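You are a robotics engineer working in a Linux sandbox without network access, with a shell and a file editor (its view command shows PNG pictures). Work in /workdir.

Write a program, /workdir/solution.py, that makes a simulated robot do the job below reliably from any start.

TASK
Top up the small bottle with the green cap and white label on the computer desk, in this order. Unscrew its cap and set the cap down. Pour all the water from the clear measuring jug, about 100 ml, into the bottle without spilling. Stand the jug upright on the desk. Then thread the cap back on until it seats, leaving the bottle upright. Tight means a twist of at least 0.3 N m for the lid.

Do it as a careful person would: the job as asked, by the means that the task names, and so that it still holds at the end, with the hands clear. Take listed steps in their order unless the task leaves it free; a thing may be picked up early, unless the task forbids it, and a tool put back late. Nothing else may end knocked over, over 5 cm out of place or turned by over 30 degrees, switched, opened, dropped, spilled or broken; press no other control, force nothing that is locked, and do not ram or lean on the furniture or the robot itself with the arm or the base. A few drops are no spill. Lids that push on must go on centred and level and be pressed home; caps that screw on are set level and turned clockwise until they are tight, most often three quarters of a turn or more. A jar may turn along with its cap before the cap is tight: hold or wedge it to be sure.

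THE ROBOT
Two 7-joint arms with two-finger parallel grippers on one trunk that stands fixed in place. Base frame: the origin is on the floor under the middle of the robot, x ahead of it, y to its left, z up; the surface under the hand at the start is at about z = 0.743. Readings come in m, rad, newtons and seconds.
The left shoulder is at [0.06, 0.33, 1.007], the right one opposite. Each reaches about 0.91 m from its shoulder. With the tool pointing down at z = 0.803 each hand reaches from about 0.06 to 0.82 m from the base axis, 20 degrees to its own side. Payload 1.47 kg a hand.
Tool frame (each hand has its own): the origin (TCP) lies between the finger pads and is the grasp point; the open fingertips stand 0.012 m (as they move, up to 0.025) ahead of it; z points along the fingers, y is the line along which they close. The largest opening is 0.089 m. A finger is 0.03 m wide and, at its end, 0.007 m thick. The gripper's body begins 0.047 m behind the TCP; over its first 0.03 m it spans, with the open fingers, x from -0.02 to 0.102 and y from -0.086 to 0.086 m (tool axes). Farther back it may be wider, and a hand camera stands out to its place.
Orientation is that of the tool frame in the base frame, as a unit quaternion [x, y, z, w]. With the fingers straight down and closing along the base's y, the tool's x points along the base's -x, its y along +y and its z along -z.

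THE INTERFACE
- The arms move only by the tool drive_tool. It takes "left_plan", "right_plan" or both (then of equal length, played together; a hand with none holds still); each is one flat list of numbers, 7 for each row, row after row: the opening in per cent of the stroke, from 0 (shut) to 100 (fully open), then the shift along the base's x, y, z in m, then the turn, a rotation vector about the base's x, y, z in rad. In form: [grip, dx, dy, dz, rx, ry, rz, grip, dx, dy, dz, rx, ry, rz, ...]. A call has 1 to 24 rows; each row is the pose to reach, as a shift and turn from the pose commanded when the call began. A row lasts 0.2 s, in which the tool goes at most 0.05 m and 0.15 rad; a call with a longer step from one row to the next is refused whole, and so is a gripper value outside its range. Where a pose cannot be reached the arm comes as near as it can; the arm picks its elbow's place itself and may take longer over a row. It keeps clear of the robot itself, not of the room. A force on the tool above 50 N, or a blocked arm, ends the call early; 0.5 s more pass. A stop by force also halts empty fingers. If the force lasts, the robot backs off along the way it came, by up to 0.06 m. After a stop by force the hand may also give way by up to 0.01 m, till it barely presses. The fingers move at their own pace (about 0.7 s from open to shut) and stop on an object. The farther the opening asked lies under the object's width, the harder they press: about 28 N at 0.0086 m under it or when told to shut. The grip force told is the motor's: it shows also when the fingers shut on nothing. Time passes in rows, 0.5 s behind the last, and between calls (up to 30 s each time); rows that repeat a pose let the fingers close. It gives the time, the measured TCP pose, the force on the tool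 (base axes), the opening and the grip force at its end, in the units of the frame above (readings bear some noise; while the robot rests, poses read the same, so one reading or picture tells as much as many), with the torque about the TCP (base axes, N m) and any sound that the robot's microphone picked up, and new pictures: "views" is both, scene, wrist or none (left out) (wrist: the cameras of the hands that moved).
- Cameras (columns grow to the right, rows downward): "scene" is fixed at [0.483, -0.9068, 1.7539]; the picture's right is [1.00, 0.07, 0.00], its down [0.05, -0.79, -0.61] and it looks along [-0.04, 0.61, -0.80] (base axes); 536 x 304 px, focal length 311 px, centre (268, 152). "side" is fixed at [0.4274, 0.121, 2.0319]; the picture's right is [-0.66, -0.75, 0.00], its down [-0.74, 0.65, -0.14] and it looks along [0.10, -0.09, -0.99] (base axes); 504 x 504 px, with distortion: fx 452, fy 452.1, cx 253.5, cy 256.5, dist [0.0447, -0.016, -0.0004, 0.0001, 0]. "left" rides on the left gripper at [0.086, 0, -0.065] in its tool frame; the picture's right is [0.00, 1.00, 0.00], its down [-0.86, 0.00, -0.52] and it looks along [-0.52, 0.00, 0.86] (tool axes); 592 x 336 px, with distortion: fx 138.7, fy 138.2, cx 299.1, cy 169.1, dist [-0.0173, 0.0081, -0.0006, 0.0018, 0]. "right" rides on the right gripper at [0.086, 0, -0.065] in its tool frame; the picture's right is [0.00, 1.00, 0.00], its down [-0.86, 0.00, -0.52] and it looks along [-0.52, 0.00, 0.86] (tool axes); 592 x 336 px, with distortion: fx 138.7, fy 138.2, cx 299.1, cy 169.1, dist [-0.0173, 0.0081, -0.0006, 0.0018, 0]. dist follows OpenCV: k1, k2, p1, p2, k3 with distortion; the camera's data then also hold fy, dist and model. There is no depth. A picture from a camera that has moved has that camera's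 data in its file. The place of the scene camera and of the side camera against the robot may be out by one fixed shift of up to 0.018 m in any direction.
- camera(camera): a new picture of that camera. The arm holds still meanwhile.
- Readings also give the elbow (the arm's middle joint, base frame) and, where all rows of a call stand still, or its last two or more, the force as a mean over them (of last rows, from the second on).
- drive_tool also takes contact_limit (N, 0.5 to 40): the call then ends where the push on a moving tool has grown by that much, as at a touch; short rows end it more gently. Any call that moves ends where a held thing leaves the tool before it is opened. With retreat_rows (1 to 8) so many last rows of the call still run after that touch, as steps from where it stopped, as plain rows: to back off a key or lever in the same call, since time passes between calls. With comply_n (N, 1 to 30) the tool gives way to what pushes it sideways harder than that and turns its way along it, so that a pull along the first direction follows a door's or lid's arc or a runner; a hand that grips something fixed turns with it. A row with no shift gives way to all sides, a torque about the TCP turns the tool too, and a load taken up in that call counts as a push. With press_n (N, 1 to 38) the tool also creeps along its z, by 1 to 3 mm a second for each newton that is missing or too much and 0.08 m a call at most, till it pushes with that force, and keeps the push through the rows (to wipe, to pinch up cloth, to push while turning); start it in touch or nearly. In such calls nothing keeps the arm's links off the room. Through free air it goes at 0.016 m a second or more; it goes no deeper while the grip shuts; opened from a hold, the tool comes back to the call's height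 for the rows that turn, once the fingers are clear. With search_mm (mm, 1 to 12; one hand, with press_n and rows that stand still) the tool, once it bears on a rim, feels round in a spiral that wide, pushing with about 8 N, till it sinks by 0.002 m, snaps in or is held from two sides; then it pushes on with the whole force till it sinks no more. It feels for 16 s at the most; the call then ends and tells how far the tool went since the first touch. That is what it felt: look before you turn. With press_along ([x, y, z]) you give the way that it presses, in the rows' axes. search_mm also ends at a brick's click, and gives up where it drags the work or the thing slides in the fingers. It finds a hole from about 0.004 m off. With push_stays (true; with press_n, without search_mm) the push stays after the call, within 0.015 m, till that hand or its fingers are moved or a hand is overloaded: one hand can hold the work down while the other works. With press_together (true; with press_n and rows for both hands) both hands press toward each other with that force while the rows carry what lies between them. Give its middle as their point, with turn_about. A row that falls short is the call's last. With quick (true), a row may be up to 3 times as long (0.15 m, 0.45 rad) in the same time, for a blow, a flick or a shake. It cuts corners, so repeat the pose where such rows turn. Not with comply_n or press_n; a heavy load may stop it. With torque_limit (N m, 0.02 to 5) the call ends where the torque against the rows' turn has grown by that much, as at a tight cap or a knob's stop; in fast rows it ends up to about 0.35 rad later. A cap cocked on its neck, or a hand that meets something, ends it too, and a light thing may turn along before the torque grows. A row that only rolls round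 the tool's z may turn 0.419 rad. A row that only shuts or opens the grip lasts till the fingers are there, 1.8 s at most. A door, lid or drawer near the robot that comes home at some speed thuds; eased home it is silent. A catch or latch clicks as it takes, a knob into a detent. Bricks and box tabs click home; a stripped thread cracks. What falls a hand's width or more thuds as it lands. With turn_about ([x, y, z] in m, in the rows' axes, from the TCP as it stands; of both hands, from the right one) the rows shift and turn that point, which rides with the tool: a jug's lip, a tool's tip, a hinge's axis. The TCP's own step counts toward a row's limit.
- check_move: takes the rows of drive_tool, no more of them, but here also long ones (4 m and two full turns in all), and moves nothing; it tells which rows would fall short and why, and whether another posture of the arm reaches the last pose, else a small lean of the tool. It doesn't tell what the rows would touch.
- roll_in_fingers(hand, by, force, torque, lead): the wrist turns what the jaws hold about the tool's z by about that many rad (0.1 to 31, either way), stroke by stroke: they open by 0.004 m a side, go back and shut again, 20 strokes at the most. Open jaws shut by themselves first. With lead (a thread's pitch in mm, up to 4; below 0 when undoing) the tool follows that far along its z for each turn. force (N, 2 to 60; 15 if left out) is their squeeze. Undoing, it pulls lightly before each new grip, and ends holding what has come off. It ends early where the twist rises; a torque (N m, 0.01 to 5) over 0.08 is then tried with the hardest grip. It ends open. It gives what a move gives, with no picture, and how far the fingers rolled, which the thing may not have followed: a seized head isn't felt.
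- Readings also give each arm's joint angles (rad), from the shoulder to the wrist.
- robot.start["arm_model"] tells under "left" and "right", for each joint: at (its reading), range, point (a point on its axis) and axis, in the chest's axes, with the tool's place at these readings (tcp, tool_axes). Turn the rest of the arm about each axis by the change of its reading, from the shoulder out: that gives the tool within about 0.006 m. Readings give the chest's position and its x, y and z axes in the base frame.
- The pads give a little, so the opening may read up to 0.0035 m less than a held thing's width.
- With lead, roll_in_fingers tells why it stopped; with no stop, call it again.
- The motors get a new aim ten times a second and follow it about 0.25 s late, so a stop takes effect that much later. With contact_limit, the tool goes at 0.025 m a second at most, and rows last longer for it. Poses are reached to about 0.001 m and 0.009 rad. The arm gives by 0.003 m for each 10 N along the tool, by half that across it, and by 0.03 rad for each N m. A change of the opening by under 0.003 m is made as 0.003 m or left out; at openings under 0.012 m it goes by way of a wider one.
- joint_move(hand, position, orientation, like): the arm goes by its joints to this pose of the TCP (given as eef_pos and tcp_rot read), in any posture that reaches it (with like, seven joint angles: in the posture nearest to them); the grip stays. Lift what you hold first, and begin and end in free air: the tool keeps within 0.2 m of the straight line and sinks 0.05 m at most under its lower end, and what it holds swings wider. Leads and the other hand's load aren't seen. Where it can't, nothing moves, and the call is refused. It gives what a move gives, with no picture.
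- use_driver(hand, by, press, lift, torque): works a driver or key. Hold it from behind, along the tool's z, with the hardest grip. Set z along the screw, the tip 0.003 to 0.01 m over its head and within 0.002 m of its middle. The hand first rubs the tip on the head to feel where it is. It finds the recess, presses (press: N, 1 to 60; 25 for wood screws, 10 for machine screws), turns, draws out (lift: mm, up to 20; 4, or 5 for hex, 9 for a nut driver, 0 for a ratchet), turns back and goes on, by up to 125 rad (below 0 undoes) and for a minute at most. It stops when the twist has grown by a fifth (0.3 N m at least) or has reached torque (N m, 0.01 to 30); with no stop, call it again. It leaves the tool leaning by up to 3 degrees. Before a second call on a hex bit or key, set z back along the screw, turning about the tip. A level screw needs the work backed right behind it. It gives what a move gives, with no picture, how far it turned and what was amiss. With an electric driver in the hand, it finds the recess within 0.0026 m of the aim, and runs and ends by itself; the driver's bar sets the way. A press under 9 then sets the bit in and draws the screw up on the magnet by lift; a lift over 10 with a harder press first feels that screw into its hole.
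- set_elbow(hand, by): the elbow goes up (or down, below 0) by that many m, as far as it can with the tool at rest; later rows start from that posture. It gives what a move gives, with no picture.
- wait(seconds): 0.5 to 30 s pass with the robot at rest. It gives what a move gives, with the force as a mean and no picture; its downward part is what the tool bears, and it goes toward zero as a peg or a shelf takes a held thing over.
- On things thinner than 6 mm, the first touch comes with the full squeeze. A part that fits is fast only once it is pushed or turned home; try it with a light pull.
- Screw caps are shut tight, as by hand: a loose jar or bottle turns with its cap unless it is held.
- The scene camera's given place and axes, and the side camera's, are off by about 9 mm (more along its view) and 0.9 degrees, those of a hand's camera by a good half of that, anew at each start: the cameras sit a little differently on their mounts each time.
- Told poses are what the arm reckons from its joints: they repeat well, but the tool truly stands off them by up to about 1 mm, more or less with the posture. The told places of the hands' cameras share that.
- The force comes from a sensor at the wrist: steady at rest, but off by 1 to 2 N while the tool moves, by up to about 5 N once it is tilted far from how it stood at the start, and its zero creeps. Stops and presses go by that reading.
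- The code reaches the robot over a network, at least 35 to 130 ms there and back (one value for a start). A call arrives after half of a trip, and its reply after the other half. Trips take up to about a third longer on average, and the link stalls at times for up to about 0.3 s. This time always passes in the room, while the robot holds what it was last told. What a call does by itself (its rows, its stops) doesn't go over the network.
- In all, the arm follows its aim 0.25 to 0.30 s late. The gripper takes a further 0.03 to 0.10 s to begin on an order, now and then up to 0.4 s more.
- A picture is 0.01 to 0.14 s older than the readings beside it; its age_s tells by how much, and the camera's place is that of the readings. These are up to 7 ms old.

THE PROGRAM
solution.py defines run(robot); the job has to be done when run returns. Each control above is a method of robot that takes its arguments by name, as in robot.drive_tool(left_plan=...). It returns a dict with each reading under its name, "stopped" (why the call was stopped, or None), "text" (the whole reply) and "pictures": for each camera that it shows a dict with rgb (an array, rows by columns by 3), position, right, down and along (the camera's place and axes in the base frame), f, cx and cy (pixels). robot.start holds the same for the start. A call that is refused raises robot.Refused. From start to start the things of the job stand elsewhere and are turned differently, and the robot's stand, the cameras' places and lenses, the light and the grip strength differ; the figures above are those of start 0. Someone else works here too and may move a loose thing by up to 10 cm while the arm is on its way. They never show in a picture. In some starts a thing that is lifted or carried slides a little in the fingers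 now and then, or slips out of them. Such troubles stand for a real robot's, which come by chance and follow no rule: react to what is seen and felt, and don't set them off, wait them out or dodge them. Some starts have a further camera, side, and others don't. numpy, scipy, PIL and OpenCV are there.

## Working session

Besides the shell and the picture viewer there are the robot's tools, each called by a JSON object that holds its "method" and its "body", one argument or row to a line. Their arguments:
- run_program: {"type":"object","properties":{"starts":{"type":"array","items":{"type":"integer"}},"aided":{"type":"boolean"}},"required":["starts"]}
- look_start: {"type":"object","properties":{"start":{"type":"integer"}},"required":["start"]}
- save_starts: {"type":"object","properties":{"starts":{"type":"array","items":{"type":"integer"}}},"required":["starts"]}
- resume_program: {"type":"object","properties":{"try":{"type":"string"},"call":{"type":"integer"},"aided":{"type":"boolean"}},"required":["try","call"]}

Start 0 reads:
time_s: 0.0
left_eef_pos: [0.3559, 0.1625, 1.109]
left_tcp_rot: [0.0, 1.0, 0.0, 0.0]
left_contact_force: [0.0, 0.0, 0.0]
left_moment: [0.0, 0.0, 0.0]
left_width: 0.0888
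left_grasp_force: 0.1
left_joint angles: [1.094, -0.513, -0.419, 2.065, -0.201, 1.552, -2.414]
left_elbow: [0.032, 0.43, 1.2859]
right_eef_pos: [0.3533, -0.1685, 1.1706]
right_tcp_rot: [-0.001, 1.0, -0.002, -0.001]
right_contact_force: [0.0, 0.0, 0.0]
right_moment: [0.0, 0.0, 0.0]
right_width: 0.0888
right_grasp_force: 0.1
right_joint angles: [1.222, -0.494, -0.48, 1.847, -0.225, 1.738, -2.389]
right_elbow: [0.0491, -0.4301, 1.287]
chest position: [0.0001, -0.0001, 1.0068]
chest axes: [[1.0, 0.0, 0.0], [0.0, 1.0, 0.0], [0.0, 0.0, 1.0]]
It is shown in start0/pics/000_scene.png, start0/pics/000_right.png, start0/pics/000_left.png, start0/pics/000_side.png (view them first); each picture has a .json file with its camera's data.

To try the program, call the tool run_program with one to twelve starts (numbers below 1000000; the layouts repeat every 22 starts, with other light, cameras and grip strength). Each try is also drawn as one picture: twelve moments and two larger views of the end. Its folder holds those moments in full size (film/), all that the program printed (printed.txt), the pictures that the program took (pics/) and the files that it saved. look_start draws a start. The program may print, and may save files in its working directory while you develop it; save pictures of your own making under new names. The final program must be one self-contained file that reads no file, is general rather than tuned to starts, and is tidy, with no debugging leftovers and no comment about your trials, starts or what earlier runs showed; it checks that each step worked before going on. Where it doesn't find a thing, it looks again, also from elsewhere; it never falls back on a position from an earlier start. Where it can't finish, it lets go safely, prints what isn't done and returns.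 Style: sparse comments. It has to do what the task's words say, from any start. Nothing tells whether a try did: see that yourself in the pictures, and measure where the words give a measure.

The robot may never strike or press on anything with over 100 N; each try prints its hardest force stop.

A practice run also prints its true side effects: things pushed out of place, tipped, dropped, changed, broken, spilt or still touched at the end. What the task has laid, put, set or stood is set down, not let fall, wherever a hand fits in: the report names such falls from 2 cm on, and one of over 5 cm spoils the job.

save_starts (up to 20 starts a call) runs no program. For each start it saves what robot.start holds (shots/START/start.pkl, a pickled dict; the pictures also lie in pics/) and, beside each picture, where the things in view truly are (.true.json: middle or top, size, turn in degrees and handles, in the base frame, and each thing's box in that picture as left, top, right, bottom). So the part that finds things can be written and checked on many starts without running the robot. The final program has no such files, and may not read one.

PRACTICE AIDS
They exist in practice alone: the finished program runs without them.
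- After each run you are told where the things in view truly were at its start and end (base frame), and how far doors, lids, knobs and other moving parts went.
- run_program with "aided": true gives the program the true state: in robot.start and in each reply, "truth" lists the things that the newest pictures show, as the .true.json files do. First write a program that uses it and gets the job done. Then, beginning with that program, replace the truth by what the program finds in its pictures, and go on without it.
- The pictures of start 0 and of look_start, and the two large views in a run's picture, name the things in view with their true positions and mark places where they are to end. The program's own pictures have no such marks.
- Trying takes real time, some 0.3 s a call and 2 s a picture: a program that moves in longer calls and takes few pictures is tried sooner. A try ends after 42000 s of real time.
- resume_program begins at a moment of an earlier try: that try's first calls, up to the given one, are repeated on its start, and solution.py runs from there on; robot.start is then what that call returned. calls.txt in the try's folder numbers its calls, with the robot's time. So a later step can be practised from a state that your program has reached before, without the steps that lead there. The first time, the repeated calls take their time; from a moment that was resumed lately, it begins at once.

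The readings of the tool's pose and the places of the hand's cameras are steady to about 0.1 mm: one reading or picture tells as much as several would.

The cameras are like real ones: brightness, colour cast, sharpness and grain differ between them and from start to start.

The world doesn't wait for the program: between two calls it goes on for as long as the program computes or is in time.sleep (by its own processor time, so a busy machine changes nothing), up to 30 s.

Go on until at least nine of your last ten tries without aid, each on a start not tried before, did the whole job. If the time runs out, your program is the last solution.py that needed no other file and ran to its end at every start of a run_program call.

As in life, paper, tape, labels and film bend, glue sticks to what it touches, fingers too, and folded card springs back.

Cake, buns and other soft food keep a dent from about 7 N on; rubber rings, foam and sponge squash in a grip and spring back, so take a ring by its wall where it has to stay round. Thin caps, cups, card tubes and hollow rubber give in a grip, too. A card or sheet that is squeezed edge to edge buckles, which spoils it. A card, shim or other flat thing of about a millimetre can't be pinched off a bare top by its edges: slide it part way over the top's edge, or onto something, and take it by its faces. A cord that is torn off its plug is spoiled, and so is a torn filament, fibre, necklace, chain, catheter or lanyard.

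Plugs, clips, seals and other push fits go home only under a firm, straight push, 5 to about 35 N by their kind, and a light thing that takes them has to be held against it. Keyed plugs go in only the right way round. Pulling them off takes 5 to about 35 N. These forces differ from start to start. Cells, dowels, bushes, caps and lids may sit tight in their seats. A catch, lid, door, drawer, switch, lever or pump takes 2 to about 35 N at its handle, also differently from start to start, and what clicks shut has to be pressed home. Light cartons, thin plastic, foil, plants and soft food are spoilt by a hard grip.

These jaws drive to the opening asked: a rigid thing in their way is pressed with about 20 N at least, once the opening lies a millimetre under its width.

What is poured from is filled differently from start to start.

```bash
cd /workdir; ls -laR . | head -50; for f in start0/pics/*.json; do echo $f; cat $f; echo; done; nproc; free -g; python3 -c "import cv2, scipy, numpy; print(cv2.__version__, scipy.__version__, numpy.__version__)"; pip list 2>/dev/null
```

```text
.:
total 16
drwxr-xr-x  4 agent agent 4096 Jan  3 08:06 .
drwxr-xr-x 22 root  root  4096 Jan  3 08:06 ..
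drwxr-xr-x  2 agent agent 4096 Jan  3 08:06 pics
drwxr-xr-x  3 agent agent 4096 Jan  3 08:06 start0

./pics:
total 8
drwxr-xr-x 2 agent agent 4096 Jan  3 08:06 .
drwxr-xr-x 4 agent agent 4096 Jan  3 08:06 ..

./start0:
total 12
drwxr-xr-x 3 agent agent 4096 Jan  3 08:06 .
drwxr-xr-x 4 agent agent 4096 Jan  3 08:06 ..
drwxr-xr-x 2 agent agent 4096 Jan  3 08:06 pics

./start0/pics:
total 1220
drwxr-xr-x 2 agent agent   4096 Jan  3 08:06 .
drwxr-xr-x 3 agent agent   4096 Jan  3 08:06 ..
-rw-r--r-- 1 agent agent    271 Jan  1  1970 000_left.json
-rw-r--r-- 1 agent agent 305696 Jan  1  1970 000_left.png
-rw-r--r-- 1 agent agent    277 Jan  1  1970 000_right.json
-rw-r--r-- 1 agent agent 297318 Jan  1  1970 000_right.png
-rw-r--r-- 1 agent agent    196 Jan  1  1970 000_scene.json
-rw-r--r-- 1 agent agent 278670 Jan  1  1970 000_scene.png
-rw-r--r-- 1 agent agent    274 Jan  1  1970 000_side.json
-rw-r--r-- 1 agent agent 335491 Jan  1  1970 000_side.png
start0/pics/000_left.json
{"position": [0.269, 0.163, 1.1744], "right": [-0.0, 1.0, -0.0005], "down": [0.8559, 0.0002, 0.5172], "along": [0.5172, -0.0004, -0.8559], "f": 138.7, "cx": 299.1, "cy": 169.1, "fy": 138.2, "dist": [-0.0173, 0.0081, -0.0006, 0.0018, 0], "model": "radial", "age_s": 0.039}
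start0/pics/000_right.json
{"position": [0.2656, -0.1679, 1.2354], "right": [-0.0015, 1.0, -0.0037], "down": [0.8569, 0.0032, 0.5156], "along": [0.5156, -0.0025, -0.8569], "f": 138.7, "cx": 299.1, "cy": 169.1, "fy": 138.2, "dist": [-0.0173, 0.0081, -0.0006, 0.0018, 0], "model": "radial", "age_s": 0.039}
start0/pics/000_scene.json
{"position": [0.483, -0.9068, 1.7539], "right": [0.9977, 0.0672, 0.0], "down": [0.0534, -0.7932, -0.6066], "along": [-0.0407, 0.6053, -0.795], "f": 311.3, "cx": 268.0, "cy": 152.0, "age_s": 0.102}
start0/pics/000_side.json
{"position": [0.4274, 0.121, 2.0319], "right": [-0.6612, -0.7502, 0.0], "down": [-0.743, 0.6548, -0.1387], "along": [0.104, -0.0917, -0.9903], "f": 452.0, "cx": 253.5, "cy": 256.5, "fy": 452.1, "dist": [0.0447, -0.016, -0.0004, 0.0001, 0], "model": "radial", "age_s": 0.118}
2
               total        used        free      shared  buff/cache   available
Mem:               3           0           3           0           0           3
Swap:              0           0           0
4.12.0 1.16.1 2.3.5
```

View /workdir/start0/pics/000_scene.png

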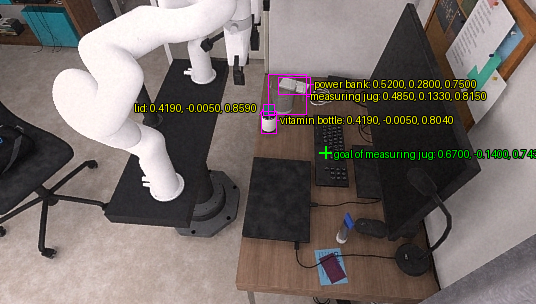

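View /workdir/start0/pics/000_side.png

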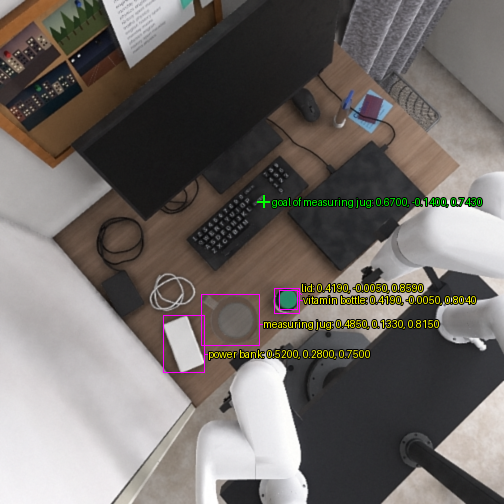

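View /workdir/start0/pics/000_left.png

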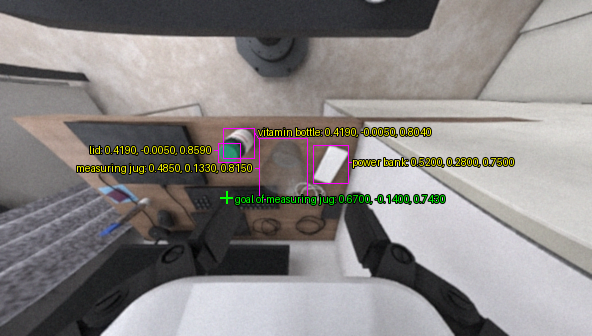

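View /workdir/start0/pics/000_right.png

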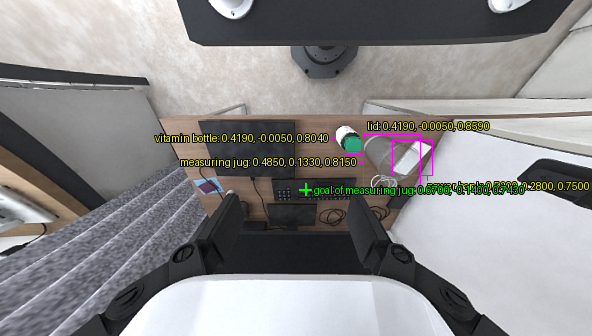

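{"method": "save_starts", "body": {
  "starts": [0,1,2,3,4,5,6,7,8,9,10,11,12,13,14,15,16,17,18,19]
}}

```text
shots/0: start.pkl, pics/000_scene.true.json, pics/000_right.true.json, pics/000_left.true.json, pics/000_side.true.json
shots/1: start.pkl, pics/000_scene.true.json, pics/000_right.true.json, pics/000_left.true.json, pics/000_side.true.json
shots/2: start.pkl, pics/000_scene.true.json, pics/000_right.true.json, pics/000_left.true.json, pics/000_side.true.json
shots/3: start.pkl, pics/000_scene.true.json, pics/000_right.true.json, pics/000_left.true.json, pics/000_side.true.json
shots/4: start.pkl, pics/000_scene.true.json, pics/000_right.true.json, pics/000_left.true.json, pics/000_side.true.json
shots/5: start.pkl, pics/000_scene.true.json, pics/000_right.true.json, pics/000_left.true.json, pics/000_side.true.json
shots/6: start.pkl, pics/000_scene.true.json, pics/000_right.true.json, pics/000_left.true.json, pics/000_side.true.json
shots/7: start.pkl, pics/000_scene.true.json, pics/000_right.true.json, pics/000_left.true.json, pics/000_side.true.json
shots/8: start.pkl, pics/000_scene.true.json, pics/000_right.true.json, pics/000_left.true.json, pics/000_side.true.json
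shots/9: start.pkl, pics/000_scene.true.json, pics/000_right.true.json, pics/000_left.true.json, pics/000_side.true.json
shots/10: start.pkl, pics/000_scene.true.json, pics/000_right.true.json, pics/000_left.true.json, pics/000_side.true.json
shots/11: start.pkl, pics/000_scene.true.json, pics/000_right.true.json, pics/000_left.true.json, pics/000_side.true.json
shots/12: start.pkl, pics/000_scene.true.json, pics/000_right.true.json, pics/000_left.true.json, pics/000_side.true.json
shots/13: start.pkl, pics/000_scene.true.json, pics/000_right.true.json, pics/000_left.true.json, pics/000_side.true.json
shots/14: start.pkl, pics/000_scene.true.json, pics/000_right.true.json, pics/000_left.true.json, pics/000_side.true.json
shots/15: start.pkl, pics/000_scene.true.json, pics/000_right.true.json, pics/000_left.true.json, pics/000_side.true.json
shots/16: start.pkl, pics/000_scene.true.json, pics/000_right.true.json, pics/000_left.true.json, pics/000_side.true.json
shots/17: start.pkl, pics/000_scene.true.json, pics/000_right.true.json, pics/000_left.true.json, pics/000_side.true.json
shots/18: start.pkl, pics/000_scene.true.json, pics/000_right.true.json, pics/000_left.true.json, pics/000_side.true.json
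shots/19: start.pkl, pics/000_scene.true.json, pics/000_right.true.json, pics/000_left.true.json, pics/000_side.true.json
```

{"method": "save_starts", "body": {
  "starts": [20,21,22,23,24,25,26,27,28,29,30,31,32,33,34,35,36,37,38,39]
}}

```text
shots/20: start.pkl, pics/000_scene.true.json, pics/000_right.true.json, pics/000_left.true.json, pics/000_side.true.json
shots/21: start.pkl, pics/000_scene.true.json, pics/000_right.true.json, pics/000_left.true.json, pics/000_side.true.json
shots/22: start.pkl, pics/000_scene.true.json, pics/000_right.true.json, pics/000_left.true.json, pics/000_side.true.json
shots/23: start.pkl, pics/000_scene.true.json, pics/000_right.true.json, pics/000_left.true.json, pics/000_side.true.json
shots/24: start.pkl, pics/000_scene.true.json, pics/000_right.true.json, pics/000_left.true.json, pics/000_side.true.json
shots/25: start.pkl, pics/000_scene.true.json, pics/000_right.true.json, pics/000_left.true.json, pics/000_side.true.json
shots/26: start.pkl, pics/000_scene.true.json, pics/000_right.true.json, pics/000_left.true.json, pics/000_side.true.json
shots/27: start.pkl, pics/000_scene.true.json, pics/000_right.true.json, pics/000_left.true.json, pics/000_side.true.json
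shots/28: start.pkl, pics/000_scene.true.json, pics/000_right.true.json, pics/000_left.true.json, pics/000_side.true.json
shots/29: start.pkl, pics/000_scene.true.json, pics/000_right.true.json, pics/000_left.true.json, pics/000_side.true.json
shots/30: start.pkl, pics/000_scene.true.json, pics/000_right.true.json, pics/000_left.true.json, pics/000_side.true.json
shots/31: start.pkl, pics/000_scene.true.json, pics/000_right.true.json, pics/000_left.true.json, pics/000_side.true.json
shots/32: start.pkl, pics/000_scene.true.json, pics/000_right.true.json, pics/000_left.true.json, pics/000_side.true.json
shots/33: start.pkl, pics/000_scene.true.json, pics/000_right.true.json, pics/000_left.true.json, pics/000_side.true.json
shots/34: start.pkl, pics/000_scene.true.json, pics/000_right.true.json, pics/000_left.true.json, pics/000_side.true.json
shots/35: start.pkl, pics/000_scene.true.json, pics/000_right.true.json, pics/000_left.true.json, pics/000_side.true.json
shots/36: start.pkl, pics/000_scene.true.json, pics/000_right.true.json, pics/000_left.true.json, pics/000_side.true.json
shots/37: start.pkl, pics/000_scene.true.json, pics/000_right.true.json, pics/000_left.true.json, pics/000_side.true.json
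shots/38: start.pkl, pics/000_scene.true.json, pics/000_right.true.json, pics/000_left.true.json, pics/000_side.true.json
shots/39: start.pkl, pics/000_scene.true.json, pics/000_right.true.json, pics/000_left.true.json, pics/000_side.true.json
```

```bash
cd /workdir; cat shots/0/pics/000_scene.true.json; echo; cat shots/0/pics/000_left.true.json; echo; python3 -c "
import pickle
s=pickle.load(open('shots/0/start.pkl','rb'))
for k,v in s.items():
    if k=='pictures':
        for c,p in v.items(): print(c,{a:(b if a!='rgb' else b.shape) for a,b in p.items()})
    else: print(k,repr(v))
"; ls shots/0/pics
```

```text
{"time_s": 0.0, "things": [{"name": "vitamin bottle", "centre": [0.419, -0.005, 0.804], "size": [0.062, 0.062, 0.123], "yaw": -114.0, "tilt": 0, "foot_top_z": [0.743, 0.866], "box": [261, 111, 276, 133]}, {"name": "measuring jug", "centre": [0.485, 0.133, 0.815], "size": [0.173, 0.12, 0.145], "yaw": 12.0, "tilt": 0, "foot_top_z": [0.743, 0.888], "handles": [[0.564, 0.151, 0.823]], "box": [268, 74, 306, 114]}, {"name": "desk top", "top": [0.67, -0.14, 0.743], "size": [0.58, 0.98], "yaw": 0.0}, {"name": "lid", "centre": [0.419, -0.005, 0.859], "size": [0.046, 0.046, 0.02], "yaw": -114.0, "tilt": 0, "foot_top_z": [0.849, 0.869], "box": [263, 104, 274, 115]}, {"name": "power bank", "centre": [0.52, 0.28, 0.75], "size": [0.07, 0.14, 0.014], "yaw": 70.0, "tilt": 0, "foot_top_z": [0.743, 0.757], "box": [278, 77, 310, 94]}]}
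{"time_s": 0.0, "things": [{"name": "vitamin bottle", "centre": [0.419, -0.005, 0.804], "size": [0.062, 0.062, 0.123], "yaw": -114.0, "tilt": 0, "foot_top_z": [0.743, 0.866], "box": [223, 128, 254, 158]}, {"name": "measuring jug", "centre": [0.485, 0.133, 0.815], "size": [0.173, 0.12, 0.145], "yaw": 12.0, "tilt": 0, "foot_top_z": [0.743, 0.888], "handles": [[0.564, 0.151, 0.823]], "box": [259, 138, 307, 199]}, {"name": "desk top", "top": [0.67, -0.14, 0.743], "size": [0.58, 0.98], "yaw": 0.0}, {"name": "lid", "centre": [0.419, -0.005, 0.859], "size": [0.046, 0.046, 0.02], "yaw": -114.0, "tilt": 0, "foot_top_z": [0.849, 0.869], "box": [218, 143, 240, 162]}, {"name": "power bank", "centre": [0.52, 0.28, 0.75], "size": [0.07, 0.14, 0.014], "yaw": 70.0, "tilt": 0, "foot_top_z": [0.743, 0.757], "box": [313, 145, 348, 183]}]}
stopped None
text 'time_s: 0.0\nleft_eef_pos: [0.3559, 0.1625, 1.109]\nleft_tcp_rot: [0.0, 1.0, 0.0, 0.0]\nleft_contact_force: [0.0, 0.0, 0.0]\nleft_moment: [0.0, 0.0, 0.0]\nleft_width: 0.0888\nleft_grasp_force: 0.1\nleft_joint angles: [1.094, -0.513, -0.419, 2.065, -0.201, 1.552, -2.414]\nleft_elbow: [0.032, 0.43, 1.2859]\nright_eef_pos: [0.3533, -0.1685, 1.1706]\nright_tcp_rot: [-0.001, 1.0, -0.002, -0.001]\nright_contact_force: [0.0, 0.0, 0.0]\nright_moment: [0.0, 0.0, 0.0]\nright_width: 0.0888\nright_grasp_force: 0.1\nright_joint angles: [1.222, -0.494, -0.48, 1.847, -0.225, 1.738, -2.389]\nright_elbow: [0.0491, -0.4301, 1.287]\nchest position: [0.0001, -0.0001, 1.0068]\nchest axes: [[1.0, 0.0, 0.0], [0.0, 1.0, 0.0], [0.0, 0.0, 1.0]]'
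time_s 0.0
left_eef_pos [0.3559, 0.1625, 1.109]
left_tcp_rot [0.0, 1.0, 0.0, 0.0]
left_contact_force [0.0, 0.0, 0.0]
left_moment [0.0, 0.0, 0.0]
left_width 0.0888
left_grasp_force 0.1
left_joint angles [1.094, -0.513, -0.419, 2.065, -0.201, 1.552, -2.414]
left_elbow [0.032, 0.43, 1.2859]
right_eef_pos [0.3533, -0.1685, 1.1706]
right_tcp_rot [-0.001, 1.0, -0.002, -0.001]
right_contact_force [0.0, 0.0, 0.0]
right_moment [0.0, 0.0, 0.0]
right_width 0.0888
right_grasp_force 0.1
right_joint angles [1.222, -0.494, -0.48, 1.847, -0.225, 1.738, -2.389]
right_elbow [0.0491, -0.4301, 1.287]
chest position [0.0001, -0.0001, 1.0068]
chest axes [[1.0, 0.0, 0.0], [0.0, 1.0, 0.0], [0.0, 0.0, 1.0]]
scene {'position': array([ 0.483 , -0.9068,  1.7539]), 'right': array([0.9977, 0.0672, 0.    ]), 'down': array([ 0.0534, -0.7932, -0.6066]), 'along': array([-0.0407,  0.6053, -0.795 ]), 'f': 311.3, 'cx': 268.0, 'cy': 152.0, 'age_s': 0.102, 'rgb': (304, 536, 3)}
right {'position': array([ 0.2656, -0.1679,  1.2354]), 'right': array([-0.0015,  1.    , -0.0037]), 'down': array([0.8569, 0.0032, 0.5156]), 'along': array([ 0.5156, -0.0025, -0.8569]), 'f': 138.7, 'cx': 299.1, 'cy': 169.1, 'fy': 138.2, 'dist': array([-0.0173,  0.0081, -0.0006,  0.0018,  0.    ]), 'model': 'radial', 'age_s': 0.039, 'rgb': (336, 592, 3)}
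left {'position': array([0.269 , 0.163 , 1.1744]), 'right': array([-0.e+00,  1.e+00, -5.e-04]), 'down': array([8.559e-01, 2.000e-04, 5.172e-01]), 'along': array([ 5.172e-01, -4.000e-04, -8.559e-01]), 'f': 138.7, 'cx': 299.1, 'cy': 169.1, 'fy': 138.2, 'dist': array([-0.0173,  0.0081, -0.0006,  0.0018,  0.    ]), 'model': 'radial', 'age_s': 0.039, 'rgb': (336, 592, 3)}
side {'position': array([0.4274, 0.121 , 2.0319]), 'right': array([-0.6612, -0.7502,  0.    ]), 'down': array([-0.743 ,  0.6548, -0.1387]), 'along': array([ 0.104 , -0.0917, -0.9903]), 'f': 452.0, 'cx': 253.5, 'cy': 256.5, 'fy': 452.1, 'dist': array([ 0.0447, -0.016 , -0.0004,  0.0001,  0.    ]), 'model': 'radial', 'age_s': 0.118, 'rgb': (504, 504, 3)}
arm_model {'left': {'at': [1.0938, -0.51243, -0.41853, 2.06472, -0.20106, 1.5516, -2.41379], 'range': [[-3.05433, 3.05433], [-2.02458, 2.05949], [-3.05433, 3.05433], [-0.05236, 3.15905], [-3.05433, 3.05433], [-1.65806, 3.10669], [-3.05433, 3.05433]], 'point': [[0.06, 0.33, 0.0], [0.06, 0.33, 0.0], [-0.006, 0.4576, 0.2554], [0.0322, 0.4303, 0.2789], [0.2992, 0.2131, 0.3484], [0.2992, 0.2131, 0.3484], [0.356, 0.1625, 0.2515]], 'axis': [[0.0, 0.0, -1.0], [0.8884, 0.4591, 0.0], [0.2251, -0.4356, -0.8716], [0.6491, 0.7342, -0.1993], [-0.7465, 0.6651, 0.0187], [0.6652, 0.7466, 0.0004], [-0.0007, 0.0001, 1.0]], 'slides': [False, False, False, False, False, False, False], 'tcp': [0.3561, 0.1625, 0.1017], 'tool_axes': [[-1.0, -0.0001, -0.0007], [-0.0001, 1.0, -0.0001], [0.0007, -0.0001, -1.0]]}, 'right': {'at': [1.22208, -0.49393, -0.47997, 1.84708, -0.22567, 1.73905, -2.38866], 'range': [[-3.05433, 3.05433], [-2.02458, 2.05949], [-3.05433, 3.05433], [-0.05236, 3.15905], [-3.05433, 3.05433], [-1.65806, 3.10669], [-3.05433, 3.05433]], 'point': [[0.06, -0.33, 0.0], [0.06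, -0.33, 0.0], [0.0125, -0.4605, 0.258], [0.0493, -0.4303, 0.2801], [0.2981, -0.2198, 0.4109], [0.2981, -0.2198, 0.4109], [0.3534, -0.1681, 0.3136]], 'axis': [[0.0, 0.0, 1.0], [-0.9398, 0.3417, 0.0], [-0.162, -0.4456, 0.8805], [-0.6947, 0.6852, 0.2189], [0.7184, 0.6759, 0.1643], [-0.685, 0.7285, -0.0018], [-0.0011, -0.0035, -1.0]], 'slides': [False, False, False, False, False, False, False], 'tcp': [0.3532, -0.1686, 0.1638], 'tool_axes': [[-1.0, -0.0017, 0.0011], [-0.0017, 1.0, -0.0035], [-0.0011, -0.0035, -1.0]]}}
000_left.json
000_left.png
000_left.true.json
000_right.json
000_right.png
000_right.true.json
000_scene.json
000_scene.png
000_scene.true.json
000_side.json
000_side.png
000_side.true.json
```

```bash
cd /workdir; cat > tools_list.py <<'E'
import pickle,json,glob,numpy as np
for i in range(40):
    s=pickle.load(open(f'shots/{i}/start.pkl','rb'))
    T={}
    for f in glob.glob(f'shots/{i}/pics/*.true.json'):
        for t in json.load(open(f))['things']: T[t['name']]=t
    b=T['vitamin bottle'];j=T['measuring jug'];d=T['desk top'];l=T['lid']
    print(i,'B',b['centre'],b['size'],'L',l['size'],l['foot_top_z'],'J',j['centre'],j['size'],j['yaw'],'D',d['top'],d['size'],d['yaw'],[ (k,v['centre'],v['yaw']) for k,v in T.items() if k not in('vitamin bottle','measuring jug','desk top','lid')])
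for i in range(40):
    s=pickle.load(open(f'shots/{i}/start.pkl','rb'))
    print(i,s['left_eef_pos'],s['right_eef_pos'],s['left_tcp_rot'],s['chest position'],{c:(p['rgb'].shape[:2],p['f'],np.round(p['position'],2).tolist() if c in('scene','side') else '') for c,p in s['pictures'].items()})
E
python3 tools_list.py
```

```text
0 B [0.419, -0.005, 0.804] [0.062, 0.062, 0.123] L [0.046, 0.046, 0.02] [0.849, 0.869] J [0.485, 0.133, 0.815] [0.173, 0.12, 0.145] 12.0 D [0.67, -0.14, 0.743] [0.58, 0.98] 0.0 [('power bank', [0.52, 0.28, 0.75], 70.0)]Traceback (most recent call last):
  File "/workdir/tools_list.py", line 8, in <module>
    print(i,'B',b['centre'],b['size'],'L',l['size'],l['foot_top_z'],'J',j['centre'],j['size'],j['yaw'],'D',d['top'],d['size'],d['yaw'],[ (k,v['centre'],v['yaw']) for k,v in T.items() if k not in('vitamin bottle','measuring jug','desk top','lid')])
                                                                                                                                                        ~^^^^^^^
KeyError: 'yaw'
```

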